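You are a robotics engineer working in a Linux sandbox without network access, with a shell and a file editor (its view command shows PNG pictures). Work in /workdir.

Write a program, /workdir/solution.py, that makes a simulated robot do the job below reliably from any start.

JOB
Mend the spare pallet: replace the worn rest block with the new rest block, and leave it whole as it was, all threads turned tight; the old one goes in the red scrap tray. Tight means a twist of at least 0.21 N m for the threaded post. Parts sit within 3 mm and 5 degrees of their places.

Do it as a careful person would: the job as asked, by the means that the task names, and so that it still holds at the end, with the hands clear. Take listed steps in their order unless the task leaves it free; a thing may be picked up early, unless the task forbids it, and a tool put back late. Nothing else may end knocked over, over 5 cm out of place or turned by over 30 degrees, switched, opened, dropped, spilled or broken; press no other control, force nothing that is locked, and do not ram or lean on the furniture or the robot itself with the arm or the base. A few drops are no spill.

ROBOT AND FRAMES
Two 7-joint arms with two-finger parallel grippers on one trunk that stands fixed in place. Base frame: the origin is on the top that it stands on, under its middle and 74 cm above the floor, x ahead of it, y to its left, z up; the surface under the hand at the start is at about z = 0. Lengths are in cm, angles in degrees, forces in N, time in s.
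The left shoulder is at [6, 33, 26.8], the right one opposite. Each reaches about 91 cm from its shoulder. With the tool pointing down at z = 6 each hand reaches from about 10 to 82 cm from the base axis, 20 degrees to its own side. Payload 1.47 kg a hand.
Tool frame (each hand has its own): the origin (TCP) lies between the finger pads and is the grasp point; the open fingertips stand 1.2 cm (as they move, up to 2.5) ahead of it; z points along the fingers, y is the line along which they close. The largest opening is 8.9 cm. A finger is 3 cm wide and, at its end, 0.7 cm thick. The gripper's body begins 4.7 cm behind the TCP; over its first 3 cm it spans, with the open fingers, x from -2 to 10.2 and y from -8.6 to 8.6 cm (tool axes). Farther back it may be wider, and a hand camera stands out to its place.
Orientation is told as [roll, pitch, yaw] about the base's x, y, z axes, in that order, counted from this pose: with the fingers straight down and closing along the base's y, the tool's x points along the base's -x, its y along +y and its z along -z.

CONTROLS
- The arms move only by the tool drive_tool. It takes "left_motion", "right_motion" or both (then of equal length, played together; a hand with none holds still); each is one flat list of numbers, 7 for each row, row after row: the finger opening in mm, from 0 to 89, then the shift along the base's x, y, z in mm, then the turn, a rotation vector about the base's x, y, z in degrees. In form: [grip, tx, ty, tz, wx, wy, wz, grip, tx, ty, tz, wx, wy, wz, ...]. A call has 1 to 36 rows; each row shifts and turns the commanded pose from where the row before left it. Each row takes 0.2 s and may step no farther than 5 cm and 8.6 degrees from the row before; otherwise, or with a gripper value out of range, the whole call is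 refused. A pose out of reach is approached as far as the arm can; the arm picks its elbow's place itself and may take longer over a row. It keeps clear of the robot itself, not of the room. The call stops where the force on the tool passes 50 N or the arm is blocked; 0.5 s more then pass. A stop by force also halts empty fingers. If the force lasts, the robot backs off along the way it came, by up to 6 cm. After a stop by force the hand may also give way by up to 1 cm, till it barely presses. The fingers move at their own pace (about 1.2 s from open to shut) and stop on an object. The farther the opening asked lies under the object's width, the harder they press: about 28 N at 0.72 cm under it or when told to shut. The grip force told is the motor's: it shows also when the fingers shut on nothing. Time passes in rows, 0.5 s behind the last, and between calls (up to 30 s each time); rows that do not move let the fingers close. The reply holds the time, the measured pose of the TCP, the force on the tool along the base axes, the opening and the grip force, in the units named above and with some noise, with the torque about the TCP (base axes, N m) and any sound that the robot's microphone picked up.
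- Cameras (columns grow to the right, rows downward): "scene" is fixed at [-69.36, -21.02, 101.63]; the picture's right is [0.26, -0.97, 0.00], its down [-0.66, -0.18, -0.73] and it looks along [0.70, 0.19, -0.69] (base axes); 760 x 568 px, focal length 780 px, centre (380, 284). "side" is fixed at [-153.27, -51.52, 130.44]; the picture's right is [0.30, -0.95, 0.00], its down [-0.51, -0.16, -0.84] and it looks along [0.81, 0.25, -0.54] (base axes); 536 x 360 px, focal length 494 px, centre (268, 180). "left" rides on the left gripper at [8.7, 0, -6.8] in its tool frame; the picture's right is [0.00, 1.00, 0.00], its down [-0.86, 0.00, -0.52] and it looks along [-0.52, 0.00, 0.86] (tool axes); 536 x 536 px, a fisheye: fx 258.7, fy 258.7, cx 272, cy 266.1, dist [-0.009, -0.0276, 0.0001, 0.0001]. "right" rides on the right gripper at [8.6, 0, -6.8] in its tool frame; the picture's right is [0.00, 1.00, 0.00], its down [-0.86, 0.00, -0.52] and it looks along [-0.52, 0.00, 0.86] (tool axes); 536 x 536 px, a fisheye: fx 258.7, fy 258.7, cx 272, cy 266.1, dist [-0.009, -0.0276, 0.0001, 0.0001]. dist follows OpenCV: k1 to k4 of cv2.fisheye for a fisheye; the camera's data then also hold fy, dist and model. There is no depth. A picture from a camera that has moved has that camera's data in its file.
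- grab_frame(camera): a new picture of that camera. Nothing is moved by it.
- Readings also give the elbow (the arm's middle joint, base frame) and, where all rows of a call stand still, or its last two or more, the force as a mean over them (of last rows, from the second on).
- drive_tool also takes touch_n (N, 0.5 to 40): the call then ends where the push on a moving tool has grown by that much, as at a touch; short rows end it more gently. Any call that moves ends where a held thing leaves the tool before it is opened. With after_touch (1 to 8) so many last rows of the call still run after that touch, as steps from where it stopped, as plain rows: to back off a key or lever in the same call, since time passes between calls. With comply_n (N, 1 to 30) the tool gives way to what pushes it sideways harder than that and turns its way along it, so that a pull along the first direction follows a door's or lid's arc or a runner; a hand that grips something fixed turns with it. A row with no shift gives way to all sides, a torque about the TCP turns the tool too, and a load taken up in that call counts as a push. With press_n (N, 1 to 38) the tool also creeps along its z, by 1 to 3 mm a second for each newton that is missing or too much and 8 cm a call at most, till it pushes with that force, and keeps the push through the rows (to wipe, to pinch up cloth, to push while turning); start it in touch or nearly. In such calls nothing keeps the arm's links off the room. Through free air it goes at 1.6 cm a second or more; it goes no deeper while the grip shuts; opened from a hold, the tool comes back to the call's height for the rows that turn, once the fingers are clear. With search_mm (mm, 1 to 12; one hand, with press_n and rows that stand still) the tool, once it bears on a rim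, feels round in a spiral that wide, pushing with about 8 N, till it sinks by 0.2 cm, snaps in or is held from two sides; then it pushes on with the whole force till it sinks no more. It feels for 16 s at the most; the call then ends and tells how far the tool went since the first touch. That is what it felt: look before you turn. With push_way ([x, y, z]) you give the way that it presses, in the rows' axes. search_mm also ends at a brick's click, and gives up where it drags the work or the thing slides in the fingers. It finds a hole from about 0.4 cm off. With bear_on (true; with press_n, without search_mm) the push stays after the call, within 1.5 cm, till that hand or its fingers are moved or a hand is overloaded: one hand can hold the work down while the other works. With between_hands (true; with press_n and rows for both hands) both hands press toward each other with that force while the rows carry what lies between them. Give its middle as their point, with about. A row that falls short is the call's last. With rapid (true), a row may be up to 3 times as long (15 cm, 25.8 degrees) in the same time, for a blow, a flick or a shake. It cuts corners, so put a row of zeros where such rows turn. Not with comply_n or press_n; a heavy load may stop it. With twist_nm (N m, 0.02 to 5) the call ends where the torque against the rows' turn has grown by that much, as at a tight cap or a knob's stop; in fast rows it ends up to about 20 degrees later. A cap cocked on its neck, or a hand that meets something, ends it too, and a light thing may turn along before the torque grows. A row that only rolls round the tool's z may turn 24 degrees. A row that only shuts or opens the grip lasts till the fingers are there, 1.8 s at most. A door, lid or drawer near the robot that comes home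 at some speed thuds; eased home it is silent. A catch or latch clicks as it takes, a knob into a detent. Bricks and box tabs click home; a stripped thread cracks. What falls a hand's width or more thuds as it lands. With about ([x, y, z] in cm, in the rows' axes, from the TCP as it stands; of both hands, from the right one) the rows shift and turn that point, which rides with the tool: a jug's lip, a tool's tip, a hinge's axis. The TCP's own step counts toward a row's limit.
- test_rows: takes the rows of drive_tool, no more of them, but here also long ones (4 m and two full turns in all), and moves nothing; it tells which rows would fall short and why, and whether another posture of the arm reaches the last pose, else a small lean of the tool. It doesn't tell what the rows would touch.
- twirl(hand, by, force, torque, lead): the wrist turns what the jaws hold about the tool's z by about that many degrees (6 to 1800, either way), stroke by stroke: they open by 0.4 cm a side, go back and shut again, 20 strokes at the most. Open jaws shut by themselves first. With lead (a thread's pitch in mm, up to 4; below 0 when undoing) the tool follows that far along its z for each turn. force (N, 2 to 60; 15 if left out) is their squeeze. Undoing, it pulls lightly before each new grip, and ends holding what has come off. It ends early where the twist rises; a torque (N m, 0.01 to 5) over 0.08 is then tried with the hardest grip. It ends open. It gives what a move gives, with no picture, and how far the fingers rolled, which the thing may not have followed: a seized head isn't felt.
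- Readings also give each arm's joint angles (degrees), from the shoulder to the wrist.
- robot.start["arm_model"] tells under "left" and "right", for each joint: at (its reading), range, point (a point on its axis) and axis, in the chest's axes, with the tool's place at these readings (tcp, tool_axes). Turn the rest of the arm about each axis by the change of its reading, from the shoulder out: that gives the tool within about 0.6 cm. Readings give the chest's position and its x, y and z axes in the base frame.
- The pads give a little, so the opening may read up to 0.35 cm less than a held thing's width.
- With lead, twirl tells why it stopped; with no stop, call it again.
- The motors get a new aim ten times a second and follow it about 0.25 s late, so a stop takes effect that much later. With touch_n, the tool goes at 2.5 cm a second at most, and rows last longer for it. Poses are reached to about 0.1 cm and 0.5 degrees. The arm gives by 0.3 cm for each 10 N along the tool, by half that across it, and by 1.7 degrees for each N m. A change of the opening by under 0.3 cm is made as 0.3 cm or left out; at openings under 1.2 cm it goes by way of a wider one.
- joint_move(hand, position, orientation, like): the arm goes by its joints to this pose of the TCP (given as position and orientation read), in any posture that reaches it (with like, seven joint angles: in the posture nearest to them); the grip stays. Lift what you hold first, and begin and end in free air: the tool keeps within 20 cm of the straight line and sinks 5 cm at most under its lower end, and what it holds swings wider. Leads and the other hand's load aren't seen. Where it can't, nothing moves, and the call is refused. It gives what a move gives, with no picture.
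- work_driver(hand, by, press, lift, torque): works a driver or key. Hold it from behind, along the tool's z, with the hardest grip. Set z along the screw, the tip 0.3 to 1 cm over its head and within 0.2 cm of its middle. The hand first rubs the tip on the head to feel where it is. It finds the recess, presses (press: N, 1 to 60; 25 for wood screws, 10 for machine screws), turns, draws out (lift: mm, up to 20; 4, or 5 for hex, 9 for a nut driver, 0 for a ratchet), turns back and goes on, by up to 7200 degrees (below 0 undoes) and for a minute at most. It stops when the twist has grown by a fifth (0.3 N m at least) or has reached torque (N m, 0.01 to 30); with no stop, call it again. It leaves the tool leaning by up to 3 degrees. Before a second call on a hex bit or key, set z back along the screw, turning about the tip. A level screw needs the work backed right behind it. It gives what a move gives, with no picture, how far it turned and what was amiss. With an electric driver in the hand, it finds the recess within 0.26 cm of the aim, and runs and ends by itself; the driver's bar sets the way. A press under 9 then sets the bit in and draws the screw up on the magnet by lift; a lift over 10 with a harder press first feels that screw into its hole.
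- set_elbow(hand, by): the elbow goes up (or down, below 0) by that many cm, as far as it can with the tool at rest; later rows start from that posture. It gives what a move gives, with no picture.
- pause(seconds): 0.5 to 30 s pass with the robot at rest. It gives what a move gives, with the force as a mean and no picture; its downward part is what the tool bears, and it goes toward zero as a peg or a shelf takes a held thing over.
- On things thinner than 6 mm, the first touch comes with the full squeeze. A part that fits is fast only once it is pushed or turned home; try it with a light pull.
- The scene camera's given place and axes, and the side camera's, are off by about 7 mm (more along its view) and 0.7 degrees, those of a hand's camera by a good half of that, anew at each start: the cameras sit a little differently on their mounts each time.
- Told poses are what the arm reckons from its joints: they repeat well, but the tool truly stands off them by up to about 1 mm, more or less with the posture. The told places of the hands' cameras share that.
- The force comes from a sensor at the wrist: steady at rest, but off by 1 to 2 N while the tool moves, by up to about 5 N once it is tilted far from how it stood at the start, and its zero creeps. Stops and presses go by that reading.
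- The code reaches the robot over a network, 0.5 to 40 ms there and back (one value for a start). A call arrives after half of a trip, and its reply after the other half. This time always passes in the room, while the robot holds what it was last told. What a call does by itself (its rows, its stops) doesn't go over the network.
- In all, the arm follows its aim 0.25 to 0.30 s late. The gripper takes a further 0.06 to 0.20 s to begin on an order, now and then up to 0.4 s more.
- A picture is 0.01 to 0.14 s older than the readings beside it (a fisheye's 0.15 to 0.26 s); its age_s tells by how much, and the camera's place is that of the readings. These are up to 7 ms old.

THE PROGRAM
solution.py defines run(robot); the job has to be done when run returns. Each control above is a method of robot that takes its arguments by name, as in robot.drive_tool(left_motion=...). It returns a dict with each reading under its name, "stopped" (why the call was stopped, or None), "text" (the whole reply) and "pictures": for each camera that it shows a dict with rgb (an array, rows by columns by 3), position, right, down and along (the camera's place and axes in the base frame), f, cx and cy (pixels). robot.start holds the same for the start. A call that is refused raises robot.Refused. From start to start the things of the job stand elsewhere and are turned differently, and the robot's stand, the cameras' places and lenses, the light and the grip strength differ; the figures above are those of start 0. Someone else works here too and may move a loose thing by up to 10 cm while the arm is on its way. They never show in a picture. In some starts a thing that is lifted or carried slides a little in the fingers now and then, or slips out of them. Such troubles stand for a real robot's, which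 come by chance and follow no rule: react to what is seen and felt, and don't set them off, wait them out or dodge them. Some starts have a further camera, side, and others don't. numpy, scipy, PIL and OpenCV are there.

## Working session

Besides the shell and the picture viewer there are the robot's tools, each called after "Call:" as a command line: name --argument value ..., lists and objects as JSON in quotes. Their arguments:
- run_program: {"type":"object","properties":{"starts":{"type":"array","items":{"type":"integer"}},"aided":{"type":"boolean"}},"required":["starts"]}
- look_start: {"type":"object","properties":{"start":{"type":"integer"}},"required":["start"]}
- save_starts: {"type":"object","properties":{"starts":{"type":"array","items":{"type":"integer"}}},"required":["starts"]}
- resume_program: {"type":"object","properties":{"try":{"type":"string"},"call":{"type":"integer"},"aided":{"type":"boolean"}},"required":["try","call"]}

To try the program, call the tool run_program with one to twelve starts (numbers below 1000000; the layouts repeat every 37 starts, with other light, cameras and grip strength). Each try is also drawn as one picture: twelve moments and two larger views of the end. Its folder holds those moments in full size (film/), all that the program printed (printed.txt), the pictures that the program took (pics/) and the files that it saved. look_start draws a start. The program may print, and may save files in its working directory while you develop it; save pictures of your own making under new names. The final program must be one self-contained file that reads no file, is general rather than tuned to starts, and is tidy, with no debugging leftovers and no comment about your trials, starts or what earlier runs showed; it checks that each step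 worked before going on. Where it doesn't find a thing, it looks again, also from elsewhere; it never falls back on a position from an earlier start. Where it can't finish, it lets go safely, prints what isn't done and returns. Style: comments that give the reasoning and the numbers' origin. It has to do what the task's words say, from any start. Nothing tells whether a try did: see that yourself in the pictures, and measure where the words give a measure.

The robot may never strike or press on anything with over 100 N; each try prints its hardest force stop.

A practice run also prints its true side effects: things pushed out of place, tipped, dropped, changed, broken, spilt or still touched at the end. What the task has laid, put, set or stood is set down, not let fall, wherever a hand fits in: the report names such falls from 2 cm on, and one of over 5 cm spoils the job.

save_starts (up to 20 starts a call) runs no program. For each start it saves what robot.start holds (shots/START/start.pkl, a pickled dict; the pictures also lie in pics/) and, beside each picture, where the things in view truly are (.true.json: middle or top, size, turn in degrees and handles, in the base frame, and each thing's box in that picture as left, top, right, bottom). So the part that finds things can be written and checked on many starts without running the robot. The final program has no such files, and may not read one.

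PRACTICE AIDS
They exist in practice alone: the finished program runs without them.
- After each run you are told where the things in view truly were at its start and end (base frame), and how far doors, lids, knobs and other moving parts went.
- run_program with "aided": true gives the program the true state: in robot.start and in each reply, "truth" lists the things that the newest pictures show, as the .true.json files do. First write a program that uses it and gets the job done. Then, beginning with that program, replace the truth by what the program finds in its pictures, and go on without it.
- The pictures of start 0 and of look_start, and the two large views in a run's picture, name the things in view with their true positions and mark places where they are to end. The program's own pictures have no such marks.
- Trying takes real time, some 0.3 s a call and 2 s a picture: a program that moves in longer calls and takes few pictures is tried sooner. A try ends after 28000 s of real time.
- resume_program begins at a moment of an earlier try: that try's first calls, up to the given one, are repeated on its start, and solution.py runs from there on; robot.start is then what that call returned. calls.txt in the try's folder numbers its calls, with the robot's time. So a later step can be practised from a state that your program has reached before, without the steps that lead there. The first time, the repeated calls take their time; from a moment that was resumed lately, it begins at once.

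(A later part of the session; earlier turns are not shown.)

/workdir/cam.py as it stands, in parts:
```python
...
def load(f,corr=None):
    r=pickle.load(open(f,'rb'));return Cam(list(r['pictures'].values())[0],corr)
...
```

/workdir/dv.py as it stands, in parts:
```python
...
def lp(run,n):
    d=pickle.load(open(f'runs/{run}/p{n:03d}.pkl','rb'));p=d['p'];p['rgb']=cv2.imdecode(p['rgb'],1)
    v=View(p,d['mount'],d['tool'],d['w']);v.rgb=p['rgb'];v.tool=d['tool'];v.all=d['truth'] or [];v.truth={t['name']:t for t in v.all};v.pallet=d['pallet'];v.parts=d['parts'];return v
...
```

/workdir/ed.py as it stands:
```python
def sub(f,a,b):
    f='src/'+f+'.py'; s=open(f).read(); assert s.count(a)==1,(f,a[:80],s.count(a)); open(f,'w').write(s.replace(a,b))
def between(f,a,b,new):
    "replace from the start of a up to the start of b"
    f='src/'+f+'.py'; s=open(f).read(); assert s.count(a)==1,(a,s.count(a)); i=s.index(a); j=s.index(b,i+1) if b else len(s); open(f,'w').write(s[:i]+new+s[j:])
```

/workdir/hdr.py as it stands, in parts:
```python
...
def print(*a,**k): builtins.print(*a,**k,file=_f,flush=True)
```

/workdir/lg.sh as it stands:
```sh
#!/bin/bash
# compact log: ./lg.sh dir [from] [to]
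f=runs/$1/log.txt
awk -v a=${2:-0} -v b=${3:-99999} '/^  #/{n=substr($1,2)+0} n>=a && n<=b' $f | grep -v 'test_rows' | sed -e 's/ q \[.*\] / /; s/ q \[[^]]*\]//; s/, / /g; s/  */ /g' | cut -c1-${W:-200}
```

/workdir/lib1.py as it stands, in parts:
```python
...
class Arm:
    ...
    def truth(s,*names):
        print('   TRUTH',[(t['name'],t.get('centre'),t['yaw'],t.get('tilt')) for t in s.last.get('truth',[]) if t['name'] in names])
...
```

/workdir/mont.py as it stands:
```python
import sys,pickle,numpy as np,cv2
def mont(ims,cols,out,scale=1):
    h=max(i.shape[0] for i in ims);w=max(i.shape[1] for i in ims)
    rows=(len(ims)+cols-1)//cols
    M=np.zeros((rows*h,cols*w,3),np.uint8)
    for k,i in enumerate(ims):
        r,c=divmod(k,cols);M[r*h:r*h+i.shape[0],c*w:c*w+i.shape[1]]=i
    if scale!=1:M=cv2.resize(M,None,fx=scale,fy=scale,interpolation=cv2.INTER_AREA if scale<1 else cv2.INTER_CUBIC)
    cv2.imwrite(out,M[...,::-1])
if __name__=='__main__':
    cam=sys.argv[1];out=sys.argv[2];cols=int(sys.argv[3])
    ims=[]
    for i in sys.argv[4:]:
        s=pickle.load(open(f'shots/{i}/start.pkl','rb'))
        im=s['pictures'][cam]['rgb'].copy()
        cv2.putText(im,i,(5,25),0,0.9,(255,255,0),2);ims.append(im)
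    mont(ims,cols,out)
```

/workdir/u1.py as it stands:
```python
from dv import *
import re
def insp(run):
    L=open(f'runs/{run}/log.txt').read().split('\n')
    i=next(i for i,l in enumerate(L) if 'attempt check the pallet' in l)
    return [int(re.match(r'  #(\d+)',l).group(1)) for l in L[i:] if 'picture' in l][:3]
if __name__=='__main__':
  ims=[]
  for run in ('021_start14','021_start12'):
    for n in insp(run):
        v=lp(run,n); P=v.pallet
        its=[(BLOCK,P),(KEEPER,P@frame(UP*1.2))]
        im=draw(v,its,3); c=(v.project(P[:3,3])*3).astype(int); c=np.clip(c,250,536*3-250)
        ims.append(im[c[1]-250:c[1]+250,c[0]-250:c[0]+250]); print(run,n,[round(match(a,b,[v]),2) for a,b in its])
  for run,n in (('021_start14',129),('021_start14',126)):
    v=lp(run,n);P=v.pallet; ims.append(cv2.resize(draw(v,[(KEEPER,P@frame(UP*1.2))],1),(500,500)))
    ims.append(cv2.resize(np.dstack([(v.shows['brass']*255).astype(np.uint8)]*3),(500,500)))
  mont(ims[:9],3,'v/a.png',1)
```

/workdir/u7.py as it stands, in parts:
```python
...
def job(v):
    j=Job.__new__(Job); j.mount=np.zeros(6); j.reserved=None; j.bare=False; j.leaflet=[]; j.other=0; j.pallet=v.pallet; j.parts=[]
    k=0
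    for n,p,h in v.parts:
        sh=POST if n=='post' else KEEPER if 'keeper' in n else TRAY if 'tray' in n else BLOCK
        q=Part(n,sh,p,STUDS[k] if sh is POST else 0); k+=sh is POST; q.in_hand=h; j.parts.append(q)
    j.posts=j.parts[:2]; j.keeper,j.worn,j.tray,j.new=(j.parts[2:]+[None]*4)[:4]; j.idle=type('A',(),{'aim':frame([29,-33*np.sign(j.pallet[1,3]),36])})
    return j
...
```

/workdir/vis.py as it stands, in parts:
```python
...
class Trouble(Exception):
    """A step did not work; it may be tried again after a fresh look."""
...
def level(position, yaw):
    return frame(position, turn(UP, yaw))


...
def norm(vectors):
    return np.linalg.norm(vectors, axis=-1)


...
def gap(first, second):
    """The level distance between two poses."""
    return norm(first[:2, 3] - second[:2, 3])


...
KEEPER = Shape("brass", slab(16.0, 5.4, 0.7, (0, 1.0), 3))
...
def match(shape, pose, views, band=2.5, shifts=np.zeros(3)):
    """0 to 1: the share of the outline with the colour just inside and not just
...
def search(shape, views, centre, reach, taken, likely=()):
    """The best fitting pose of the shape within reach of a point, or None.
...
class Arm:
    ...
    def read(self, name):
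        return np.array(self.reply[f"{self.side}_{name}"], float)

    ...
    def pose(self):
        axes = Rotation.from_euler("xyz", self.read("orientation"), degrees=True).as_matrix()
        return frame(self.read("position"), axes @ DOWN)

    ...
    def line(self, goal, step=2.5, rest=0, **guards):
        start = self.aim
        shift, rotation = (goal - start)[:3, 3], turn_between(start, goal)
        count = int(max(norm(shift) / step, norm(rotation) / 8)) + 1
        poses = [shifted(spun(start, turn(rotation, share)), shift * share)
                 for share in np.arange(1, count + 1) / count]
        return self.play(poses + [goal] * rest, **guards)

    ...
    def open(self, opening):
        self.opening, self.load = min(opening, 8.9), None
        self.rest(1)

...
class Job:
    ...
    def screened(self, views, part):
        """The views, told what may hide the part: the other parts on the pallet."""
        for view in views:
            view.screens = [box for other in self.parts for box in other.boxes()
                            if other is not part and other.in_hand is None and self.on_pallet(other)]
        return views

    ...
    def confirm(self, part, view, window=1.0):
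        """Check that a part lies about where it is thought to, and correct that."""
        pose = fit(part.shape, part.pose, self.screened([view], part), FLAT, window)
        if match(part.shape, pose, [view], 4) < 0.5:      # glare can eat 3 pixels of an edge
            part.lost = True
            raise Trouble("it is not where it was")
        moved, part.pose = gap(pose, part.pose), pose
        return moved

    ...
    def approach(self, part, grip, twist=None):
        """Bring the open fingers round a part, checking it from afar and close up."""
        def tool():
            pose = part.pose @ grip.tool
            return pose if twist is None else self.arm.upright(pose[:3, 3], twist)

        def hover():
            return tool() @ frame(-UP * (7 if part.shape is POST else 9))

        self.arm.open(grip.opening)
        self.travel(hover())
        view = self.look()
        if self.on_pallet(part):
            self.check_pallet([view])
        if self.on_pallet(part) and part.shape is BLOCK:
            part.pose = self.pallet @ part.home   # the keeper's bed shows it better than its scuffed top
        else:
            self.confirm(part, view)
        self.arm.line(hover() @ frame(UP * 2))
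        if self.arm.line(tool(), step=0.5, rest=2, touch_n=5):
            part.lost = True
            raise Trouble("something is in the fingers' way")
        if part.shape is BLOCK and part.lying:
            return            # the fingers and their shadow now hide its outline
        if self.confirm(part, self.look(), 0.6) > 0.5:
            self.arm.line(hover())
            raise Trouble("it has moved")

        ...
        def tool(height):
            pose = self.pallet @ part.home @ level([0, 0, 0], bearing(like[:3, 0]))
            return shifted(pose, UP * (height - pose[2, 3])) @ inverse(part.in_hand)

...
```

View /workdir/v/a.png

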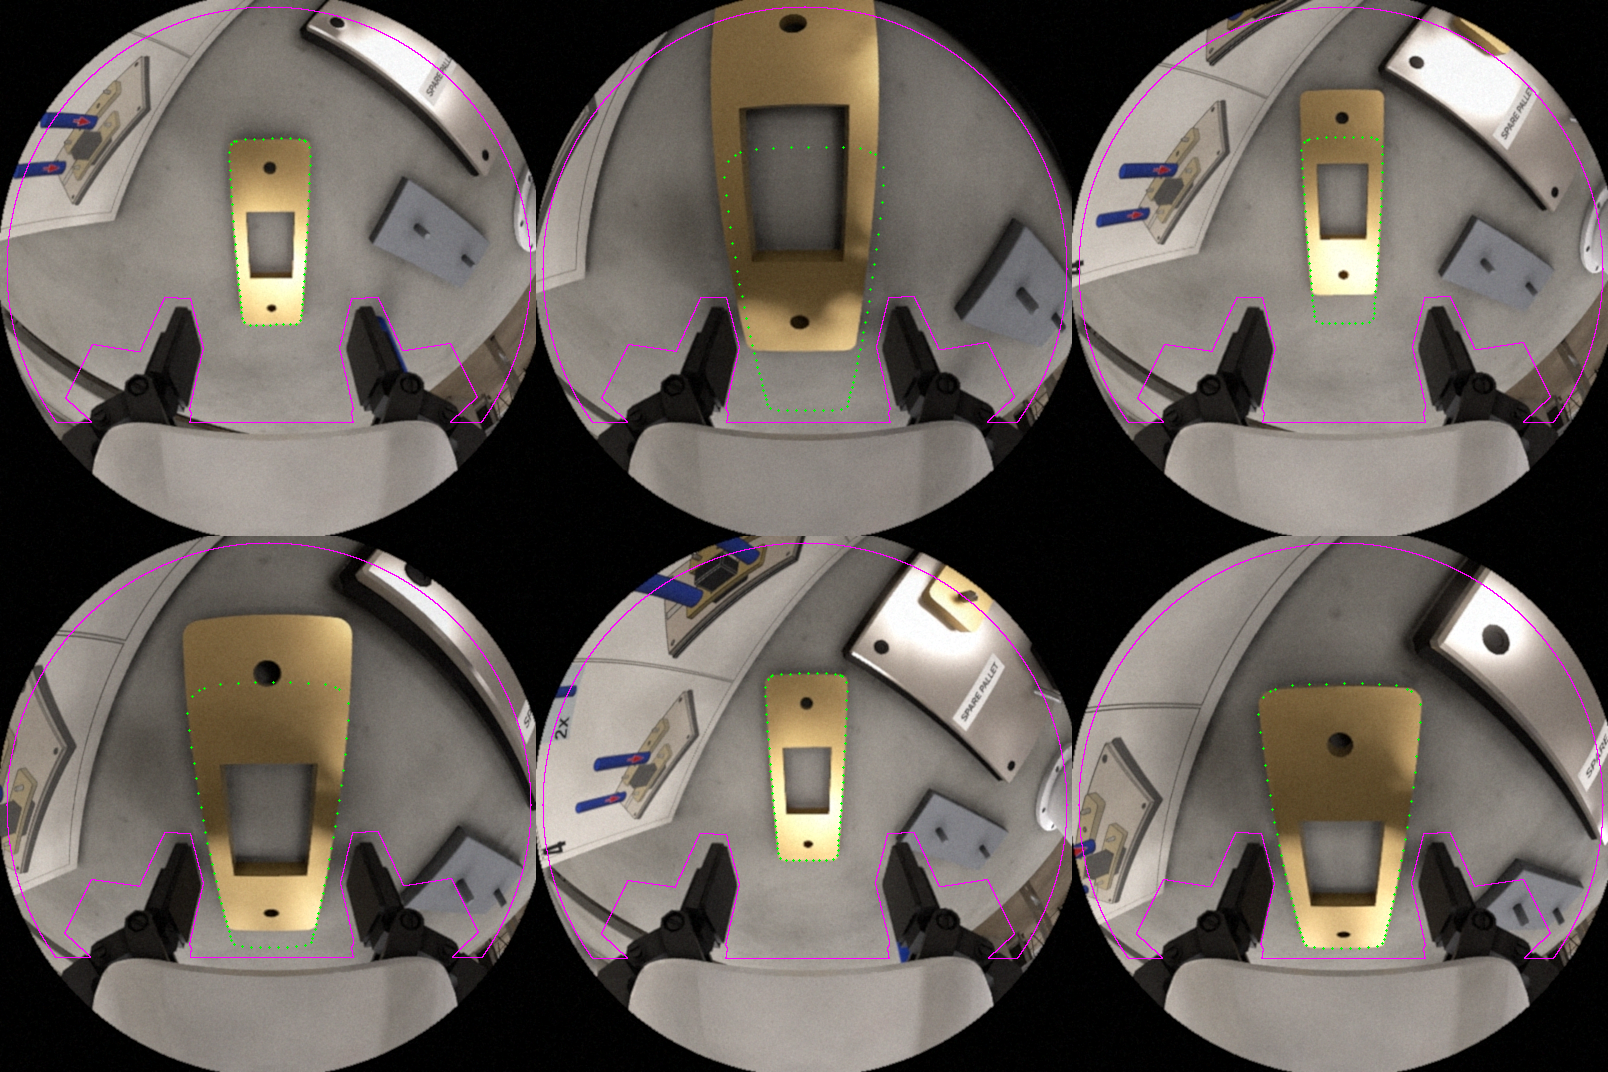

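```bash
cd /workdir && cat > u23.py <<'EOF'
from dv import *
import re,sys
for run in sorted(glob.glob('runs/03[0-2]_*')+glob.glob('runs/024_*')):
    L=open(run+'/log.txt').read().split('\n'); out=[]
    for i,l in enumerate(L):
        if l.startswith('< confirm <keeper'):
            n=int(next(re.search(r'#(\d+) picture',x).group(1) for x in L[i::-1] if ' picture' in x))
            v=lp(run[5:],n); m=re.search(r'\[(.*?)\]y(\S+?)t',l); pose=level(np.array(m.group(1).split(),float),float(m.group(2)))
            sh=np.arange(-10,10.1,0.5)[:,None]*pose[:3,0]
            s=match(KEEPER,pose,[v],4,sh); t=v.truth.get('keeper plate')
            err=norm(np.array(t['centre'][:2])-pose[:2,3]) if t else -1
            out.append(f"{s[20]:.2f}"+(f"/{s.max():.2f}" if s.max()>s[20]+0.02 else '')+(f"(err{err:.1f})" if err>0.5 else ''))
    print(run[5:],*out)
EOF
python3 u23.py
```

```text
024_start20 0.99 0.64 1.00 0.99 0.90 0.97
024_start24 0.84 0.59 1.00 1.00 0.94 0.98
024_start27 0.88 0.56 1.00 1.00 0.97 0.90
024_start32 0.96 0.55 1.00 1.00 0.98 0.93
024_start33 0.98 0.56 1.00 0.95 1.00 0.89
024_start35 0.99 0.54 0.94 0.95 0.99 0.99
024_start36 0.83 0.55 0.97 0.97 0.99 0.81
024_start62 0.99 0.55 1.00 0.89 1.00 0.84
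030_start74 0.87 0.55 0.81 0.81 0.84 0.84 0.91 0.92 0.76
030_start77 0.97 0.56 1.00 0.99 0.97 0.99 0.84
030_start80
030_start81 0.90 0.56 1.00 0.94 0.99 1.00 0.96 0.79
030_start82 0.99 0.55 1.00 0.96 1.00 0.96 1.00 1.00 0.69
030_start83 0.81 0.56 0.91
030_start84 0.83 0.55 1.00 1.00 0.79 0.99 0.78
030_start85 0.90 0.55 0.93 0.55 1.00 1.00 0.82
031_start80 0.81 0.57 1.00 1.00 0.98 0.80
031_start83 0.74 0.56 0.91
032_start100 0.88 0.55 1.00 0.98 1.00 0.83
032_start101 0.99 0.54 0.91 0.91 0.88 0.99
032_start102 0.98 0.56 1.00 1.00 1.00 0.99
032_start103 0.90 0.58 0.93 0.97 0.95 0.89
032_start104 0.99 0.56 1.00 1.00 0.98 0.99
032_start105 0.90 0.55 1.00 1.00 0.99 0.94
032_start106 0.93 0.55 0.88 0.87 0.79 0.99
032_start107 0.99 0.54 1.00 1.00 0.60/0.84(err3.2) 0.66/1.00(err2.3) 1.00 1.00 1.00 0.94
032_start108 0.97 0.52 0.90 0.93 0.58/0.86(err3.6) 0.58/0.89(err2.6) 1.00 0.93 0.96 0.99
032_start109 0.90 0.55 1.00 0.90 0.86 0.98
032_start110 0.82 0.54 0.85 0.80 1.00 0.79
032_start111 0.86 0.56 0.92 0.98 0.97 0.86
```

```bash
cd /workdir && cat > u23.py <<'EOF'
from dv import *
from u7 import job
import re,sys,collections
S=collections.defaultdict(list)
for run in sorted(glob.glob('runs/03[0-2]_*')+glob.glob('runs/024_*')):
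    L=open(run+'/log.txt').read().split('\n'); out=[]
    for i,l in enumerate(L):
        if l.startswith('< confirm <'):
            n=int(next(re.search(r'#(\d+) picture',x).group(1) for x in L[i::-1] if ' picture' in x))
            m=re.search(r'<([a-z ]+) \[(.*?)\]y(\S+?)t([\d.]+)',l[10:])
            if float(m.group(4))>3: continue
            v=lp(run[5:],n); pose=level(np.array(m.group(2).split(),float),float(m.group(3)))
            j=job(v); q=min((q for q in j.parts if q.name==m.group(1)),key=lambda q:gap(q.pose if q.in_hand is None else v.tool@q.in_hand,pose)); q.pose=pose
            j.screened([v],q)
            sh=np.arange(-10,10.1,0.5)[:,None]*pose[:3,0]
            s=match(q.shape,pose,[v],4,sh)
            S[(q.name,'pallet' if pose[2,3]>2 else 'table','near' if v.tool[2,3]-pose[2,3]<q.shape.size[2]+2 else 'far')].append((round(s[20],2),round(s.max()-s[20],2),run[5:],n))
for k,v in sorted(S.items()): v.sort(); print(k,len(v),'med',v[len(v)//2][0],[f"{a}@{r}:{n}" for a,b,r,n in v[:3]],'gain',sorted(b for a,b,_,_ in v)[-6:])
EOF
python3 u23.py | sed 's/np.float[0-9]*(\([^)]*\))/\1/g'
```

```text
('keeper plate', 'pallet', 'far') 58 med 0.9 ['0.7400000095367432@031_start83:222', '0.7799999713897705@030_start82:317', '0.7900000214576721@030_start81:272'] gain [0.0, 0.0, 0.0, 0.0, 0.0, 0.0]
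('keeper plate', 'pallet', 'near') 31 med 0.97 ['0.9100000262260437@032_start108:141', '0.9300000071525574@024_start33:133', '0.9300000071525574@032_start103:139'] gain [0.0, 0.0, 0.0, 0.0, 0.0, 0.0]
('keeper plate', 'table', 'far') 61 med 0.99 ['0.5799999833106995@032_start108:212', '0.6600000262260437@032_start107:299', '0.800000011920929@032_start110:198'] gain [0.0, 0.0, 0.0, 0.0, 0.31, 0.34]
('keeper plate', 'table', 'near') 37 med 0.98 ['0.5799999833106995@032_start108:202', '0.6000000238418579@032_start107:289', '0.7900000214576721@032_start106:201'] gain [0.0, 0.0, 0.0, 0.0, 0.24, 0.28]
('new block', 'pallet', 'far') 27 med 1.0 ['0.8899999856948853@024_start36:183', '0.9300000071525574@024_start62:201', '0.949999988079071@031_start80:222'] gain [0.0, 0.0, 0.0, 0.0, 0.0, 0.0]
('new block', 'table', 'far') 37 med 1.0 ['0.8199999928474426@024_start33:168', '0.8700000047683716@032_start107:237', '0.8799999952316284@032_start107:210'] gain [0.0, 0.0, 0.0, 0.0, 0.0, 0.0]
('new block', 'table', 'near') 32 med 0.96 ['0.7400000095367432@030_start82:226', '0.7599999904632568@024_start62:188', '0.7799999713897705@024_start33:220'] gain [0.0, 0.0, 0.0, 0.0, 0.0, 0.0]
('post', 'pallet', 'far') 149 med 1.0 ['0.7799999713897705@032_start110:314', '0.7900000214576721@032_start110:414', '0.8100000023841858@024_start36:307'] gain [0.0, 0.0, 0.0, 0.0, 0.0, 0.0]
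('post', 'pallet', 'near') 149 med 0.98 ['0.800000011920929@032_start110:317', '0.8299999833106995@032_start110:417', '0.8399999737739563@024_start36:310'] gain [0.0, 0.0, 0.0, 0.0, 0.0, 0.0]
('post', 'table', 'far') 119 med 1.0 ['0.9800000190734863@030_start85:319', '1.0@024_start20:70', '1.0@024_start20:122'] gain [0.0, 0.0, 0.0, 0.0, 0.0, 0.0]
('post', 'table', 'near') 65 med 1.0 ['0.9399999976158142@024_start24:261', '0.949999988079071@030_start81:330', '0.949999988079071@032_start105:381'] gain [0.0, 0.0, 0.0, 0.0, 0.0, 0.0]
('scrap tray', 'table', 'far') 28 med 0.9 ['0.7300000190734863@030_start81:192', '0.7400000095367432@024_start24:155', '0.8399999737739563@030_start82:212'] gain [0.0, 0.0, 0.0, 0.0, 0.0, 0.0]
('worn block', 'pallet', 'far') 2 med 0.92 ['0.8700000047683716@030_start81:183', '0.9200000166893005@030_start82:203'] gain [0.0, 0.0]
('worn block', 'pallet', 'near') 31 med 0.97 ['0.8899999856948853@032_start105:165', '0.9100000262260437@024_start35:150', '0.9100000262260437@030_start85:190'] gain [0.0, 0.0, 0.0, 0.0, 0.0, 0.0]
('worn block', 'table', 'far') 32 med 0.77 ['0.7400000095367432@032_start105:177', '0.7400000095367432@032_start107:203', '0.75@024_start33:162'] gain [0.0, 0.0, 0.0, 0.0, 0.0, 0.0]
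('worn block', 'table', 'near') 2 med 0.87 ['0.8700000047683716@030_start84:252', '0.8700000047683716@031_start83:289'] gain [0.0, 0.0]
```

```bash
cd /workdir && cat > e1.py <<'EOF'
from ed import *
sub('e_job','''        if match(part.shape, pose, [view], 4) < 0.5:      # glare can eat 3 pixels of an edge
''','''        # Moved along its length, the keeper still fits on its long sides, but better elsewhere.
        slides = np.arange(-10, 10.1, 0.5)[:, None] * pose[:3, 0] * (part.shape is KEEPER)
        scores = match(part.shape, pose, [view], 4, slides)       # glare can eat 3 pixels of an edge
        if scores[len(slides) // 2] < max(0.5, scores.max() - 0.12):
''')
sub('e_job','''            self.arm.line(hover())
            raise Trouble("it has moved")''','''            part.lost = True
            raise Trouble("it has moved")''')
EOF
python3 e1.py; python3 - <<'EOF'
import pickle,glob
run='032_start105'; last=None
for f in sorted(glob.glob(f'/workdir/runs/{run}/p[0-9]*.pkl')):
    d=pickle.load(open(f,'rb'))
    s=[(t['centre'],t['tilt']) for t in d['truth'] if 'threaded' in t['name']]
    if s!=last: print(f[-7:-4],d['tool'][:3,3].round(1),s)
    last=s
EOF
grep -n 'attempt\|< release\|TROUBLE' runs/032_start105/log.txt | grep -v '< attempt' | cut -c1-130
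```

```text
011 [26.4 24.8 29. ] [([27.7, 30.3, 11.5], 0), ([19.2, 21.8, 11.5], 0)]
075 [27.4 43.  13.4] [([27.5, 43.1, 8.4], 1), ([19.2, 21.8, 11.5], 0)]
080 [27.2 43.1 20.8] [([27.4, 43.0, 6.9], 0), ([19.2, 21.8, 11.5], 0)]
128 [-10.6  15.4  13.4] [([27.4, 43.0, 6.9], 0), ([-10.6, 15.3, 8.4], 1)]
133 [-10.6  15.   20.9] [([27.4, 43.0, 6.9], 0), ([-10.5, 14.9, 6.9], 0)]
223 [23.5 26.1 12.9] [([27.4, 43.0, 6.9], 0), ([-4.1, 11.5, 1.5], 90)]
265 [27.7 30.3 19.2] [([27.8, 30.2, 14.3], 0), ([-4.1, 11.5, 1.5], 90)]
299 [27.6 30.3 16.2] [([27.6, 30.3, 11.5], 0), ([-4.1, 11.5, 1.5], 90)]
340 [ 1.3 14.7 24. ] [([27.6, 30.3, 11.5], 0), ([-6.6, 12.0, 1.5], 90)]
364 [-3.9 11.3  4.6] [([27.6, 30.3, 11.5], 0), ([-2.5, 10.5, 8.4], 1)]
369 [-11.6  15.6   5.5] [([27.6, 30.3, 11.5], 0), ([-2.6, 10.5, 6.9], 0)]
388 [19.1 22.1 18.8] [([27.6, 30.3, 11.5], 0), ([19.0, 22.0, 14.4], 1)]
390 [19.1 22.1 20.8] [([27.6, 30.3, 11.5], 0), ([19.0, 22.0, 16.4], 1)]
395 [10.4  8.5 12.8] [([27.6, 30.3, 11.5], 0), ([10.4, 8.7, 8.4], 1)]
400 [11.2  6.6 20.1] [([27.6, 30.3, 11.5], 0), ([10.4, 8.4, 6.9], 0)]
417 [19.2 22.2 19.4] [([27.6, 30.3, 11.5], 0), ([19.2, 22.2, 14.5], 0)]
452 [19.  21.9 16.2] [([27.6, 30.4, 11.5], 0), ([19.1, 21.9, 11.5], 0)]
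500 [19.2 22.  16.4] [([27.6, 30.4, 11.5], 0), ([19.1, 21.9, 11.4], 0)]
538 [27.7 30.5 16.3] [([27.6, 30.4, 11.4], 0), ([19.1, 22.0, 11.4], 0)]
1:> attempt find the things 
41:> attempt take post 1 off  <post [27.7  30.39  4.6 ]y-134.7t0.0>
112:< release <post [27.5  43.15  0.  ]y-149.9t0.0> = None  
115:> attempt take post 2 off  <post [19.26 21.86  4.6 ]y-134.7t0.0>
184:< release <post [-10.53  15.1    0.  ]y30.0t0.0> = None  
187:> attempt take the keeper plate off  <keeper plate [23.48 26.12  3.6 ]y-134.7t0.0>
221:< release <keeper plate [47.36 43.14  0.  ]y-119.7t0.0> = None  
224:> attempt put the worn block in the tray  <worn block [23.48 26.12  2.4 ]y-134.7t0.0>
260:< release <worn block [15.84 -5.87  0.4 ]y122.0t0.0> = None  
262:> attempt put the new block on  <new block [9.99 9.82 0.  ]y-16.0t0.0>
301:< release <new block [23.61 26.18  2.4 ]y45.6t0.0> = None  
303:> attempt put the keeper plate back  <keeper plate [47.36 43.14  0.  ]y-119.7t0.0>
374:< release <keeper plate [23.62 26.1   3.6 ]y-135.3t0.0> = None  
376:> attempt screw post 1 on  <post [27.5  43.15  0.  ]y-149.9t0.0>
444:> attempt screw post 2 on  <post [-10.53  15.1    0.  ]y30.0t0.0>
456:TROUBLE it is not where it was
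508:TROUBLE the hand could not get round it
571:< release <post [-2.49 10.54  0.  ]y150.2t0.0> = None  
603:TROUBLE it sits too far askew in the fingers to be turned
626:< release <post [10.39  8.46 -0.  ]y-59.7t0.0> = None  
697:> attempt turn the posts tight  <post [19.09 22.23  4.62]y-134.3t0.0>
760:> attempt turn the posts tight  <post [27.47 30.87  4.61]y-134.3t0.0>
811:> attempt turn the posts tight  <post [19.19 21.99  4.56]y-134.3t0.0>
845:> attempt check the pallet 
864:> attempt keep the worn block in the tray  <worn block [15.84 -5.87  0.4 ]y122.0t0.0>
```

```bash
cd /workdir && W=210 ./lg.sh 032_start105 126 224 | grep '^ #\|attempt' | grep -v picture | grep -v ' n[1-4] ' | cut -c1-200; ls runs/032_start105/film | head -20
```

```text
 #126 t217.4 n35 [-10.59 15.42 13.43] [0.0 0.1 74.9] F [-0.23 0.46 -1.12] T 0.0 w 2.92 25.0 
 #127 ELBOW t218.8 [-10.56 15.41 13.4] [-0.2 0.1 74.6] left_force: [0.1 
 #130 t222.2 n11 touch_n=3 [-10.55 14.92 11.87] [-0.2 0.2 74.6] F [0.0 0.4 0.3] T 0.01 w 2.92 24.5 STOP row 9 (left hand): the force on the tool changed by as much as was asked; the c
 #132 t225.7 n9 [-10.56 15.02 20.92] [-0.2 0.3 74.6] F [0.19 0.91 0.28] T -0.01 w 4.36 0.1 
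< attempt <post [-10.53 15.1 0. ]y30.0t0.0> = None cpu1.2
> attempt take the keeper plate off <keeper plate [23.48 26.12 3.6 ]y-134.7t0.0>
 #138 t232.5 n21 [23.46 26.22 14.8] [-0.2 -0.1 -134.7] F [0.55 1.23 -0.12] T 0.0 w 7.57 0.1 
 #141 t237.2 n17 touch_n=5 [23.64 26.23 5.69] [-0.2 0.0 -134.8] F [0.07 0.75 0.17] T 0.0 w 7.57 0.0 
 #144 t242.2 n13 touch_n=12 [23.63 26.22 11.7] [-0.2 0.0 -134.8] F [0.0 0.7 -1.7] T -0.01 w 5.4 27.8 
 #146 t247.7 n24 [47.38 43.21 3.54] [-0.5 0.0 -120.0] F [0.07 0.92 -1.72] T 0.0 w 5.4 27.8 
 #147 ELBOW t248.8 [47.4 43.21 3.57] [-0.4 0.1 -120.0] left_force: [0.0 
 #150 t251.7 n11 touch_n=3 [47.35 43.17 2.28] [-0.5 0.0 -119.9] F [-0.2 0.8 -1.4] T 0.0 w 5.4 27.8 STOP row 7 (left hand): the force on the tool changed by as much as was asked; the c
 #152 t255.2 n9 [47.43 43.12 11.31] [-0.5 0.0 -120.0] F [-0.05 0.68 0.36] T 0.0 w 6.76 0.1 
< attempt <keeper plate [47.36 43.14 0. ]y-119.7t0.0> = None cpu1.1
> attempt put the worn block in the tray <worn block [23.48 26.12 2.4 ]y-134.7t0.0>
 #154 t257.2 n7 [47.38 43.13 36.06] [-0.4 0.1 -120.0] F [0.1 0.5 0.5] T 0.0 w 6.76 0.1 
 #156 JOINT t261.2 [33.98 32.94 42.03] [0.0 0.1 -179.8] left_force: [0.1,
 #161 t265.4 n10 [23.52 26.24 16.43] [0.1 0.0 -134.8] F [-0.04 0.38 -0.21] T 0.0 w 5.56 0.0 
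 #164 t271.5 n17 touch_n=5 [23.48 26.18 7.38] [0.1 0.0 -134.8] F [0.18 0.7 0.05] T 0.0 w 5.56 0.0 
 #170 t281.5 n25 [15.84 -6.45 11.83] [0.1 0.2 122.3] F [0.07 0.64 -1.8] T -0.01 w 3.41 28.2 
 #171 ELBOW t283.1 [15.88 -6.42 11.87] [0.1 -0.3 122.3] left_force: [0.2,
 #173 t284.8 n5 [15.85 -6.0 6.83] [0.2 -0.2 122.1] F [0.0 1.0 -1.6] T -0.01 w 3.41 27.8 
 #174 t286.7 n11 touch_n=3 [15.82 -6.0 5.45] [0.3 -0.2 122.1] F [-0.1 0.7 -1.2] T 0.0 w 3.41 27.3 STOP row 7 (left hand): the force on the tool changed by as much as was asked; the c
 #176 t290.2 n9 [15.91 -6.0 14.47] [0.3 -0.2 122.1] F [0.07 1.04 0.22] T -0.01 w 4.72 0.1 
< attempt <worn block [15.84 -5.87 0.4 ]y122.0t0.0> = None 
> attempt put the new block on <new block [9.99 9.82 0. ]y-16.0t0.0>
 #182 t293.9 n8 [9.9 9.84 14.1] [-0.4 0.0 163.9] F [-0.2 0.72 -0.15] T -0.01 w 5.64 0.0 
 #183 ELBOW t295.1 [9.95 9.82 14.08] [-0.4 0.0 163.9] left_force: [0.0 1
 #186 t299.9 n17 touch_n=5 [9.82 9.78 5.07] [-0.4 0.1 164.7] F [-0.06 0.73 0.16] T 0.0 w 5.64 0.0 
 #191 t307.6 n19 [23.39 26.16 12.55] [-0.4 0.3 -134.4] F [0.02 1.1 -1.87] T 0.0 w 3.41 24.9 
 #195 t311.5 n5 [23.17 25.93 8.83] [-0.1 0.2 -135.2] F [-0.2 0.8 -1.9] T 0.0 w 3.41 25.5 
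 #196 t313.0 n5 [23.27 26.01 8.93] [-0.5 0.1 -135.6] F [0.0 1.0 -1.6] T 0.0 w 3.41 25.1 
 #197 t314.3 n8 touch_n=5 [23.3 25.97 8.48] [-0.5 0.1 -135.6] F [-0.1 0.9 -1.9] T 0.0 w 3.41 24.8 STOP row 4 (left hand): the force on the tool changed by as much as was asked; the c
 #200 t323.2 n9 [23.4 26.06 16.51] [0.1 -0.1 -134.9] F [-0.2 0.88 0.26] T -0.01 w 4.76 0.1 
< attempt <new block [23.61 26.18 2.4 ]y45.6t0.0> = None 
> attempt put the keeper plate back <keeper plate [47.36 43.14 0. ]y-119.7t0.0>
 #206 t327.7 n12 [47.38 43.18 11.36] [-0.2 0.0 -119.7] F [0.57 1.07 0.03] T 0.0 w 7.57 0.1 
 #209 t332.5 n17 touch_n=5 [47.4 43.15 2.35] [-0.2 -0.1 -119.7] F [0.06 0.85 0.15] T 0.0 w 7.57 0.1 
 #214 t341.2 n23 [23.55 26.21 12.9] [-0.3 -0.2 -134.7] F [-0.27 0.69 -1.59] T 0.0 w 5.4 28.5 
 #215 ELBOW t342.7 [23.52 26.21 12.86] [-0.3 -0.1 -134.7] left_force: [0.
 #219 t347.1 n22 touch_n=5 [23.37 26.05 11.83] [-0.6 0.0 -134.7] F [-0.1 0.7 -1.3] T -0.01 w 5.4 27.8 STOP row 2 (left hand): the arm was blocked (upper arm on something outside); the co the left uppe
 #222 t354.5 n10 [23.49 26.1 12.86] [-0.5 0.7 -135.0] F [-0.22 0.84 -1.34] T 0.0 w 5.4 27.6 the left upper arm leant on something up to 43 N
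00_0s.png
01_41s.png
02_79s.png
03_114s.png
04_163s.png
05_232s.png
06_290s.png
07_416s.png
08_571s.png
09_703s.png
10_821s.png
11_935s.png
```

View /workdir/runs/032_start105/film.png

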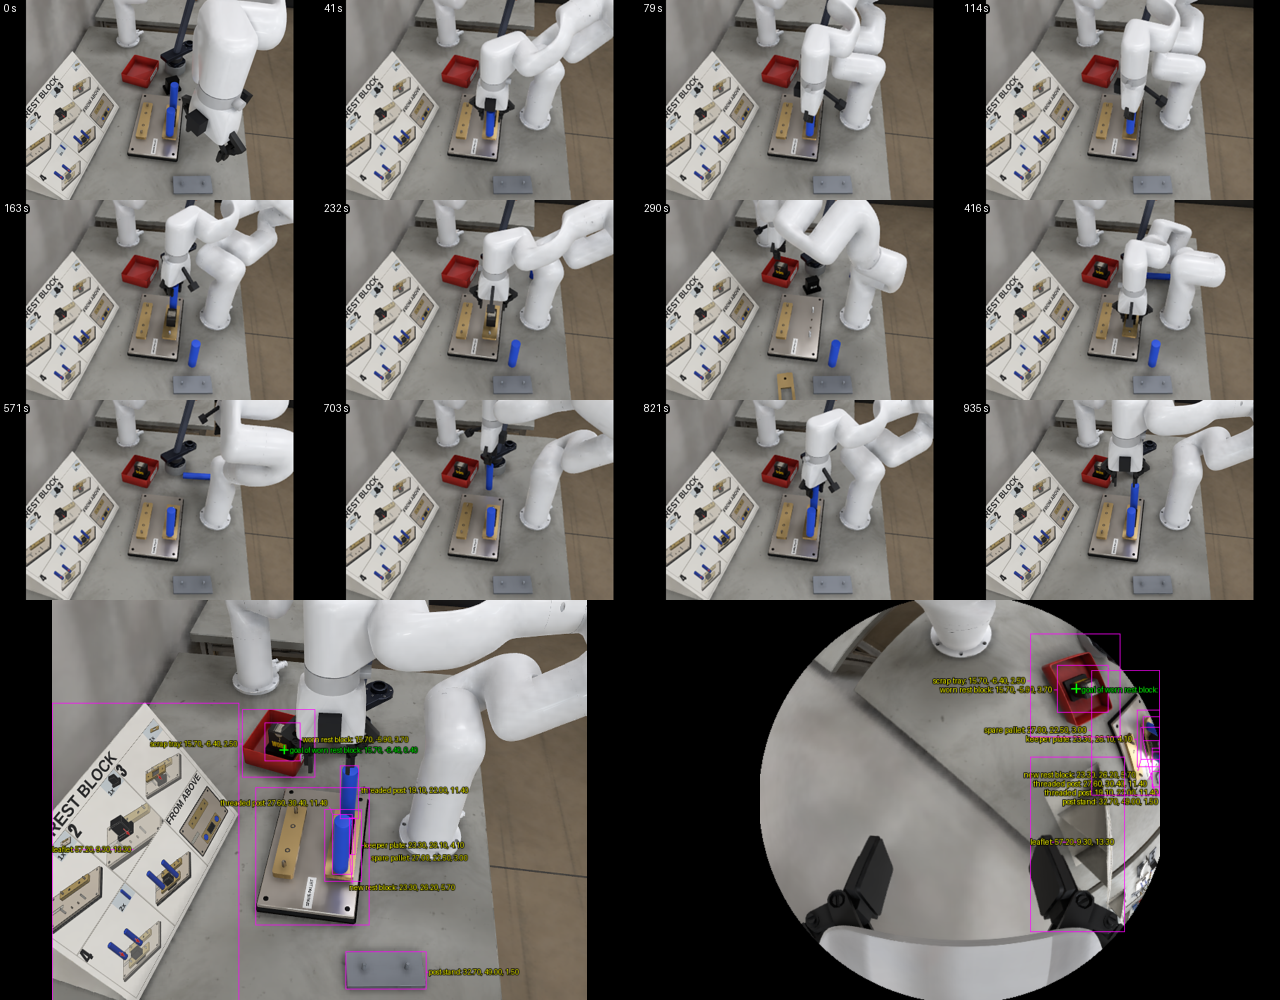

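```bash
cd /workdir && awk '/^  #/{n=substr($1,2)+0} n>=210 && n<=258' runs/032_start105/log.txt | grep '^  #' | grep -v 'test_rows\|picture' | sed -e 's/, / /g; s/  */ /g; s/ T .* q / q /; s/the force on the tool changed.*; the c//' | cut -c1-260; echo; grep -l 'leant\|was blocked' runs/0[2-3]*/log.txt | tr '\n' ' '
```

```text
 #211 t334.6 n3 [47.39 43.15 2.35] [-0.2 -0.1 -119.7] F [-0.13 0.92 0.65] q [40 24 -51 136 35 34 21] e [20 26 52] 
 #212 t335.9 n4 touch_n=12 [47.42 43.11 3.84] [-0.2 -0.1 -119.7] F [0.3 0.8 -1.7] q [43 22 -55 136 32 35 24] e [19 27 53] 
 #214 t341.2 n23 [23.55 26.21 12.9] [-0.3 -0.2 -134.7] F [-0.27 0.69 -1.59] q [157 78 -134 173 45 83 28] e [-18 19 36] 
 #215 ELBOW t342.7 [23.52 26.21 12.86] [-0.3 -0.1 -134.7] q [159 77 -135 173 44 82 29] e [-18.49 19.51 37.11] None t: 342.7 left_position: [23.52 26.21 12.86] left_orientation: [-0.3 -0.1 -134.7] left_force: [0.
 #217 t343.7 n1 [23.53 26.23 12.67] [-0.3 -0.1 -134.7] F [0.1 0.7 -1.3] q [158 78 -133 173 46 83 28] e [-18 19 37] 
 #218 t344.8 n3 [23.47 26.23 11.88] [-0.3 -0.2 -134.7] F [-0.1 0.7 -1.7] q [156 80 -130 174 49 84 26] e [-18 18 35] 
 #219 t347.1 n22 touch_n=5 [23.37 26.05 11.83] [-0.6 0.0 -134.7] F [-0.1 0.7 -1.3] q [142 99 -121 172 60 103 15] e [-15 11 25] STOP row 2 (left hand): the arm was blocked (upper arm on something outside); the co the left upper arm leant on something up to 39 N
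 #220 t351.2 n3 press_n=8 search_mm=4 push_way=[0 0 -1] [23.52 26.14 8.31] [-0.5 0.8 -134.9] F [1.2 1.27 -0.82] q [146 103 -109 175 71 104 16] e [-15 13 22] STOP row 3 (left hand): the arm was blocked (upper arm on something outside); the co the left tool went
 #221 t352.0 n3 press_n=8 search_mm=4 push_way=[0 0 -1] [23.52 26.14 8.3] [-0.5 0.7 -135.0] F [6.26 6.74 0.64] q [146 103 -109 175 71 104 16] e [-15 13 22] STOP row 2 (left hand): the arm was blocked (upper arm on something outside); the co the left upper arm 
 #222 t354.5 n10 [23.49 26.1 12.86] [-0.5 0.7 -135.0] F [-0.22 0.84 -1.34] q [139 102 -123 170 59 107 13] e [-13 11 24] the left upper arm leant on something up to 43 N
 #224 t355.5 n1 [23.4 26.21 12.64] [-0.4 0.0 -135.0] F [0.0 1.0 -1.5] q [139 101 -123 170 59 107 12] e [-13 10 24] 
 #225 t356.6 n3 [23.43 26.21 11.89] [-0.4 0.0 -135.0] F [-0.1 0.9 -1.4] q [140 102 -121 171 61 106 12] e [-13 11 23] 
 #226 t358.6 n22 touch_n=5 [23.49 26.18 11.1] [-0.2 0.2 -134.9] F [-0.1 0.5 -1.4] q [134 113 -117 171 66 117 8] e [-10 10 17] STOP row 5 (left hand): 
 #227 t366.9 n3 press_n=8 search_mm=4 push_way=[0 0 -1] [23.56 26.17 7.87] [-0.1 0.3 -135.0] F [0.34 0.91 -1.19] q [141 117 -106 175 77 118 12] e [-11 12 15] the left tool went since the first touch: [0.03 -0.01 -3.13]
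 #228 t379.5 n3 press_n=8 search_mm=4 push_way=[0 0 -1] [23.56 26.17 7.87] [-0.1 0.3 -135.0] F [-0.03 0.95 -1.3] q [141 117 -106 175 77 118 12] e [-11 12 15] 
 #229 t382.2 n11 [23.51 26.17 12.81] [-0.1 0.3 -135.1] F [0.0 0.9 -1.23] q [139 101 -123 170 58 106 12] e [-13 10 24] 
 #231 t383.2 n1 [23.35 26.16 12.51] [-0.1 0.3 -135.0] F [-0.1 0.8 -1.3] q [140 102 -123 171 59 106 13] e [-14 11 24] 
 #232 t384.3 n3 [23.32 26.17 11.73] [-0.1 0.3 -135.0] F [-0.2 0.8 -1.3] q [141 102 -121 172 61 106 13] e [-14 11 23] 
 #233 t385.9 n5 [23.46 26.12 11.87] [-0.5 -0.5 -135.0] F [0.1 1.0 -1.4] q [140 101 -121 171 61 106 12] e [-13 11 24] 
 #234 t387.4 n5 [23.45 26.14 11.86] [0.0 0.1 -135.5] F [-0.1 0.7 -1.4] q [140 101 -121 172 61 106 12] e [-14 11 24] 
 #235 t389.3 n22 touch_n=5 [23.5 26.16 11.09] [0.0 0.1 -135.5] F [0.2 0.6 -1.3] q [135 112 -117 171 66 116 8] e [-10 10 18] STOP row 5 (left hand): 
 #236 t403.2 n3 press_n=8 search_mm=4 push_way=[0 0 -1] [23.56 26.18 7.57] [0.2 -0.4 -135.3] F [1.98 0.88 -0.48] q [140 117 -105 175 78 119 11] e [-11 12 15] the left tool went since the first touch: [0.03 0.01 -0.72]
 #237 t415.8 n3 press_n=8 search_mm=4 push_way=[0 0 -1] [23.58 26.18 7.35] [0.2 -0.5 -135.5] F [0.25 0.57 -1.13] q [140 118 -104 175 79 119 11] e [-11 12 14] 
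 #238 t418.7 n12 [23.52 26.17 12.89] [0.2 -0.6 -135.5] F [0.0 0.79 -1.11] q [137 101 -124 170 59 107 10] e [-13 10 24] 
 #240 t419.7 n1 [23.35 26.18 12.63] [-0.3 -0.6 -135.0] F [0.1 0.9 -1.4] q [138 102 -123 170 59 108 11] e [-13 10 24] 
 #241 t420.8 n3 [23.34 26.2 11.9] [-0.3 -0.6 -135.0] F [-0.2 0.7 -1.1] q [139 102 -121 171 61 107 12] e [-13 10 23] 
 #242 t422.4 n5 [23.49 26.26 11.82] [0.0 0.4 -135.0] F [0.0 0.6 -1.1] q [140 103 -120 172 61 107 12] e [-13 11 23] 
 #243 t423.9 n5 [23.4 26.22 11.87] [-0.4 -0.1 -135.0] F [-0.2 0.7 -1.1] q [139 102 -121 171 61 107 12] e [-13 10 23] 
 #244 t425.5 n22 touch_n=5 [23.48 26.19 11.08] [-0.3 0.1 -135.0] F [1.8 1.5 0.9] q [140 103 -118 172 63 107 13] e [-14 11 23] STOP row 5 (left hand): 
 #245 t432.5 n3 press_n=8 search_mm=4 push_way=[0 0 -1] [23.69 26.2 6.14] [-0.6 -2.7 -135.2] F [1.22 0.64 1.04] q [141 104 -102 175 79 107 11] e [-13 11 21] STOP row 3 (left hand): it sank and bears again or is held from two sides; the comm the left tool went 
 #246 t433.6 n1 [23.7 26.2 6.14] [-0.6 -2.7 -135.2] F [-0.09 0.76 0.05] q [141 104 -102 175 79 107 11] e [-13 11 21] 
 #247 t436.0 n9 [24.07 26.46 15.04] [-0.6 -2.7 -135.2] F [-0.11 0.74 0.82] q [130 97 -128 165 54 109 6] e [-10 8 26] 
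 #249 t438.0 n6 [24.01 26.46 36.01] [-0.6 -2.6 -135.2] F [0.1 0.8 0.6] q [125 71 -153 132 28 117 12] e [-7 10 41] 
 #250 t438.7 n1 [24.04 26.47 35.99] [0.0 -0.1 -135.3] F [0.0 0.7 0.7] q [126 73 -154 133 28 116 11] e [-8 10 40] 
 #251 JOINT t443.1 [34.0 33.03 42.0] [-0.2 0.1 -179.9] q [4 -35 -3 116 -2 98 2] e [-6.31 34.2 53.89] None t: 443.1 left_position: [34.0 33.03 42.0] left_orientation: [-0.2 0.1 -179.9] left_force: [0.1 
 #254 t444.8 n1 [34.01 33.05 41.99] [-0.2 0.0 -180.0] F [-0.04 0.61 0.59] q [4 -35 -3 116 -2 99 2] e [-6 34 54] 
 #256 t447.2 n9 [27.46 43.14 18.69] [0.2 0.0 -149.8] F [0.11 1.15 0.22] q [-13 -49 -11 162 -9 67 13] e [-13 30 50] 
 #258 t448.1 n1 [27.46 43.02 16.69] [0.3 -0.1 -149.8] F [0.3 0.6 0.8] q [-13 -48 -12 165 -10 63 13] e [-12 30 50] 

runs/020_start1/log.txt runs/025_start68/log.txt runs/027_start74/log.txt runs/030_start82/log.txt runs/032_start105/log.txt 
```

```bash
cd /workdir && python3 - <<'EOF'
import re,glob,numpy as np
for f in sorted(glob.glob('runs/02[0-9]*/log.txt')+glob.glob('runs/03*/log.txt')):
    low=[]
    for l in open(f):
        m=re.match(r'  #(\d+) t\S+ n(\d+)(.*?)\[(.*?)\].* q \[(.*?)\] e \[(.*?)\]',l)
        if m:
            e=np.array(m.group(6).split(','),float); low.append((e[2],int(m.group(1)),m.group(3).strip()[:12],m.group(4),m.group(6)))
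    if low and min(low)[0]<36: print(f[5:-8],sum(x[0]<36 for x in low),*min(low))
EOF
```

```text
026_start66 17 31.0 156  22.75, 18.36, 17.44 -18, 16, 31
026_start71 42 30.0 106  23.23, 18.87, 16.79 -17, 15, 30
026_start72 52 24.0 277 twist_nm=0.1 22.29, -25.16, 16.69 -12, -10, 24
026_start73 17 34.0 92  22.73, 18.26, 16.56 -19, 19, 34
027_start66 17 34.0 111  22.76, 18.26, 17.04 -19, 19, 34
027_start71 34 32.0 115  23.23, 18.91, 16.92 -18, 16, 32
027_start74 3 15.0 99  48.95, 31.98, 13.78 -5, 58, 15
027_start75 29 15.0 261 touch_n=5 10.36, 16.6, 5.12 24, 53, 15
027_start76 5 28.0 447 press_n=4 pu 0, 0, -1 22, 58, 28
027_start78 18 33.0 115  22.74, 18.08, 16.97 -19, 18, 33
027_start79 5 35.0 113  31.25, -26.72, 16.92 7, -62, 35
028_start71 37 27.0 142  4.46, 56.82, 4.4 -22, 24, 27
028_start72 37 12.0 187  32.88, -49.53, 7.75 17, -10, 12
029_start72 30 33.0 41  22.67, -25.29, 16.43 2, -62, 33
029_start79 17 32.0 98  31.25, -26.72, 16.55 9, -62, 32
030_start74 25 28.0 216 touch_n=5 12.87, 12.84, 3.15 4, 63, 28
030_start77 32 25.0 349 twist_nm=0.1 22.7, 25.33, 16.69 11, 62, 25
030_start80 6 24.0 416  42.06, 33.13, 32.0 30, 51, 24
030_start81 24 34.0 51  22.71, -25.32, 16.76 1, -61, 34
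030_start82 32 26.0 307  23.98, -26.38, 12.79 7, -63, 26
030_start83 17 26.0 110  22.61, 25.41, 16.83 -14, 11, 26
030_start85 17 25.0 93  22.86, 25.13, 16.53 -12, 10, 25
031_start83 18 25.0 131  22.67, 25.39, 16.68 -13, 10, 25
032_start100 32 29.0 109  22.78, 25.27, 16.76 -16, 13, 29
032_start101 47 32.0 45  22.83, -25.36, 16.45 4, -62, 32
032_start102 13 32.0 236 twist_nm=0.1 22.78, -25.33, 16.83 -17, -15, 32
032_start103 13 35.0 283 twist_nm=0.1 22.58, 18.24, 16.64 16, 60, 35
032_start104 38 31.0 109  22.82, -25.39, 17.18 6, -62, 31
032_start105 63 14.0 237 press_n=8 se 0, 0, -1 -11, 12, 14
032_start106 10 35.0 238 twist_nm=0.1 22.84, -25.33, 16.78 -19, -18, 35
032_start107 32 25.0 397 twist_nm=0.1 22.77, 25.41, 16.75 11, 62, 25
032_start108 68 27.0 263 twist_nm=0.1 23.16, 30.98, 17.08 -2, 62, 27
032_start110 31 32.0 290 twist_nm=0.1 22.74, 18.24, 16.72 19, 59, 32
032_start111 17 32.0 110  22.77, 18.25, 16.77 -19, 17, 32
```

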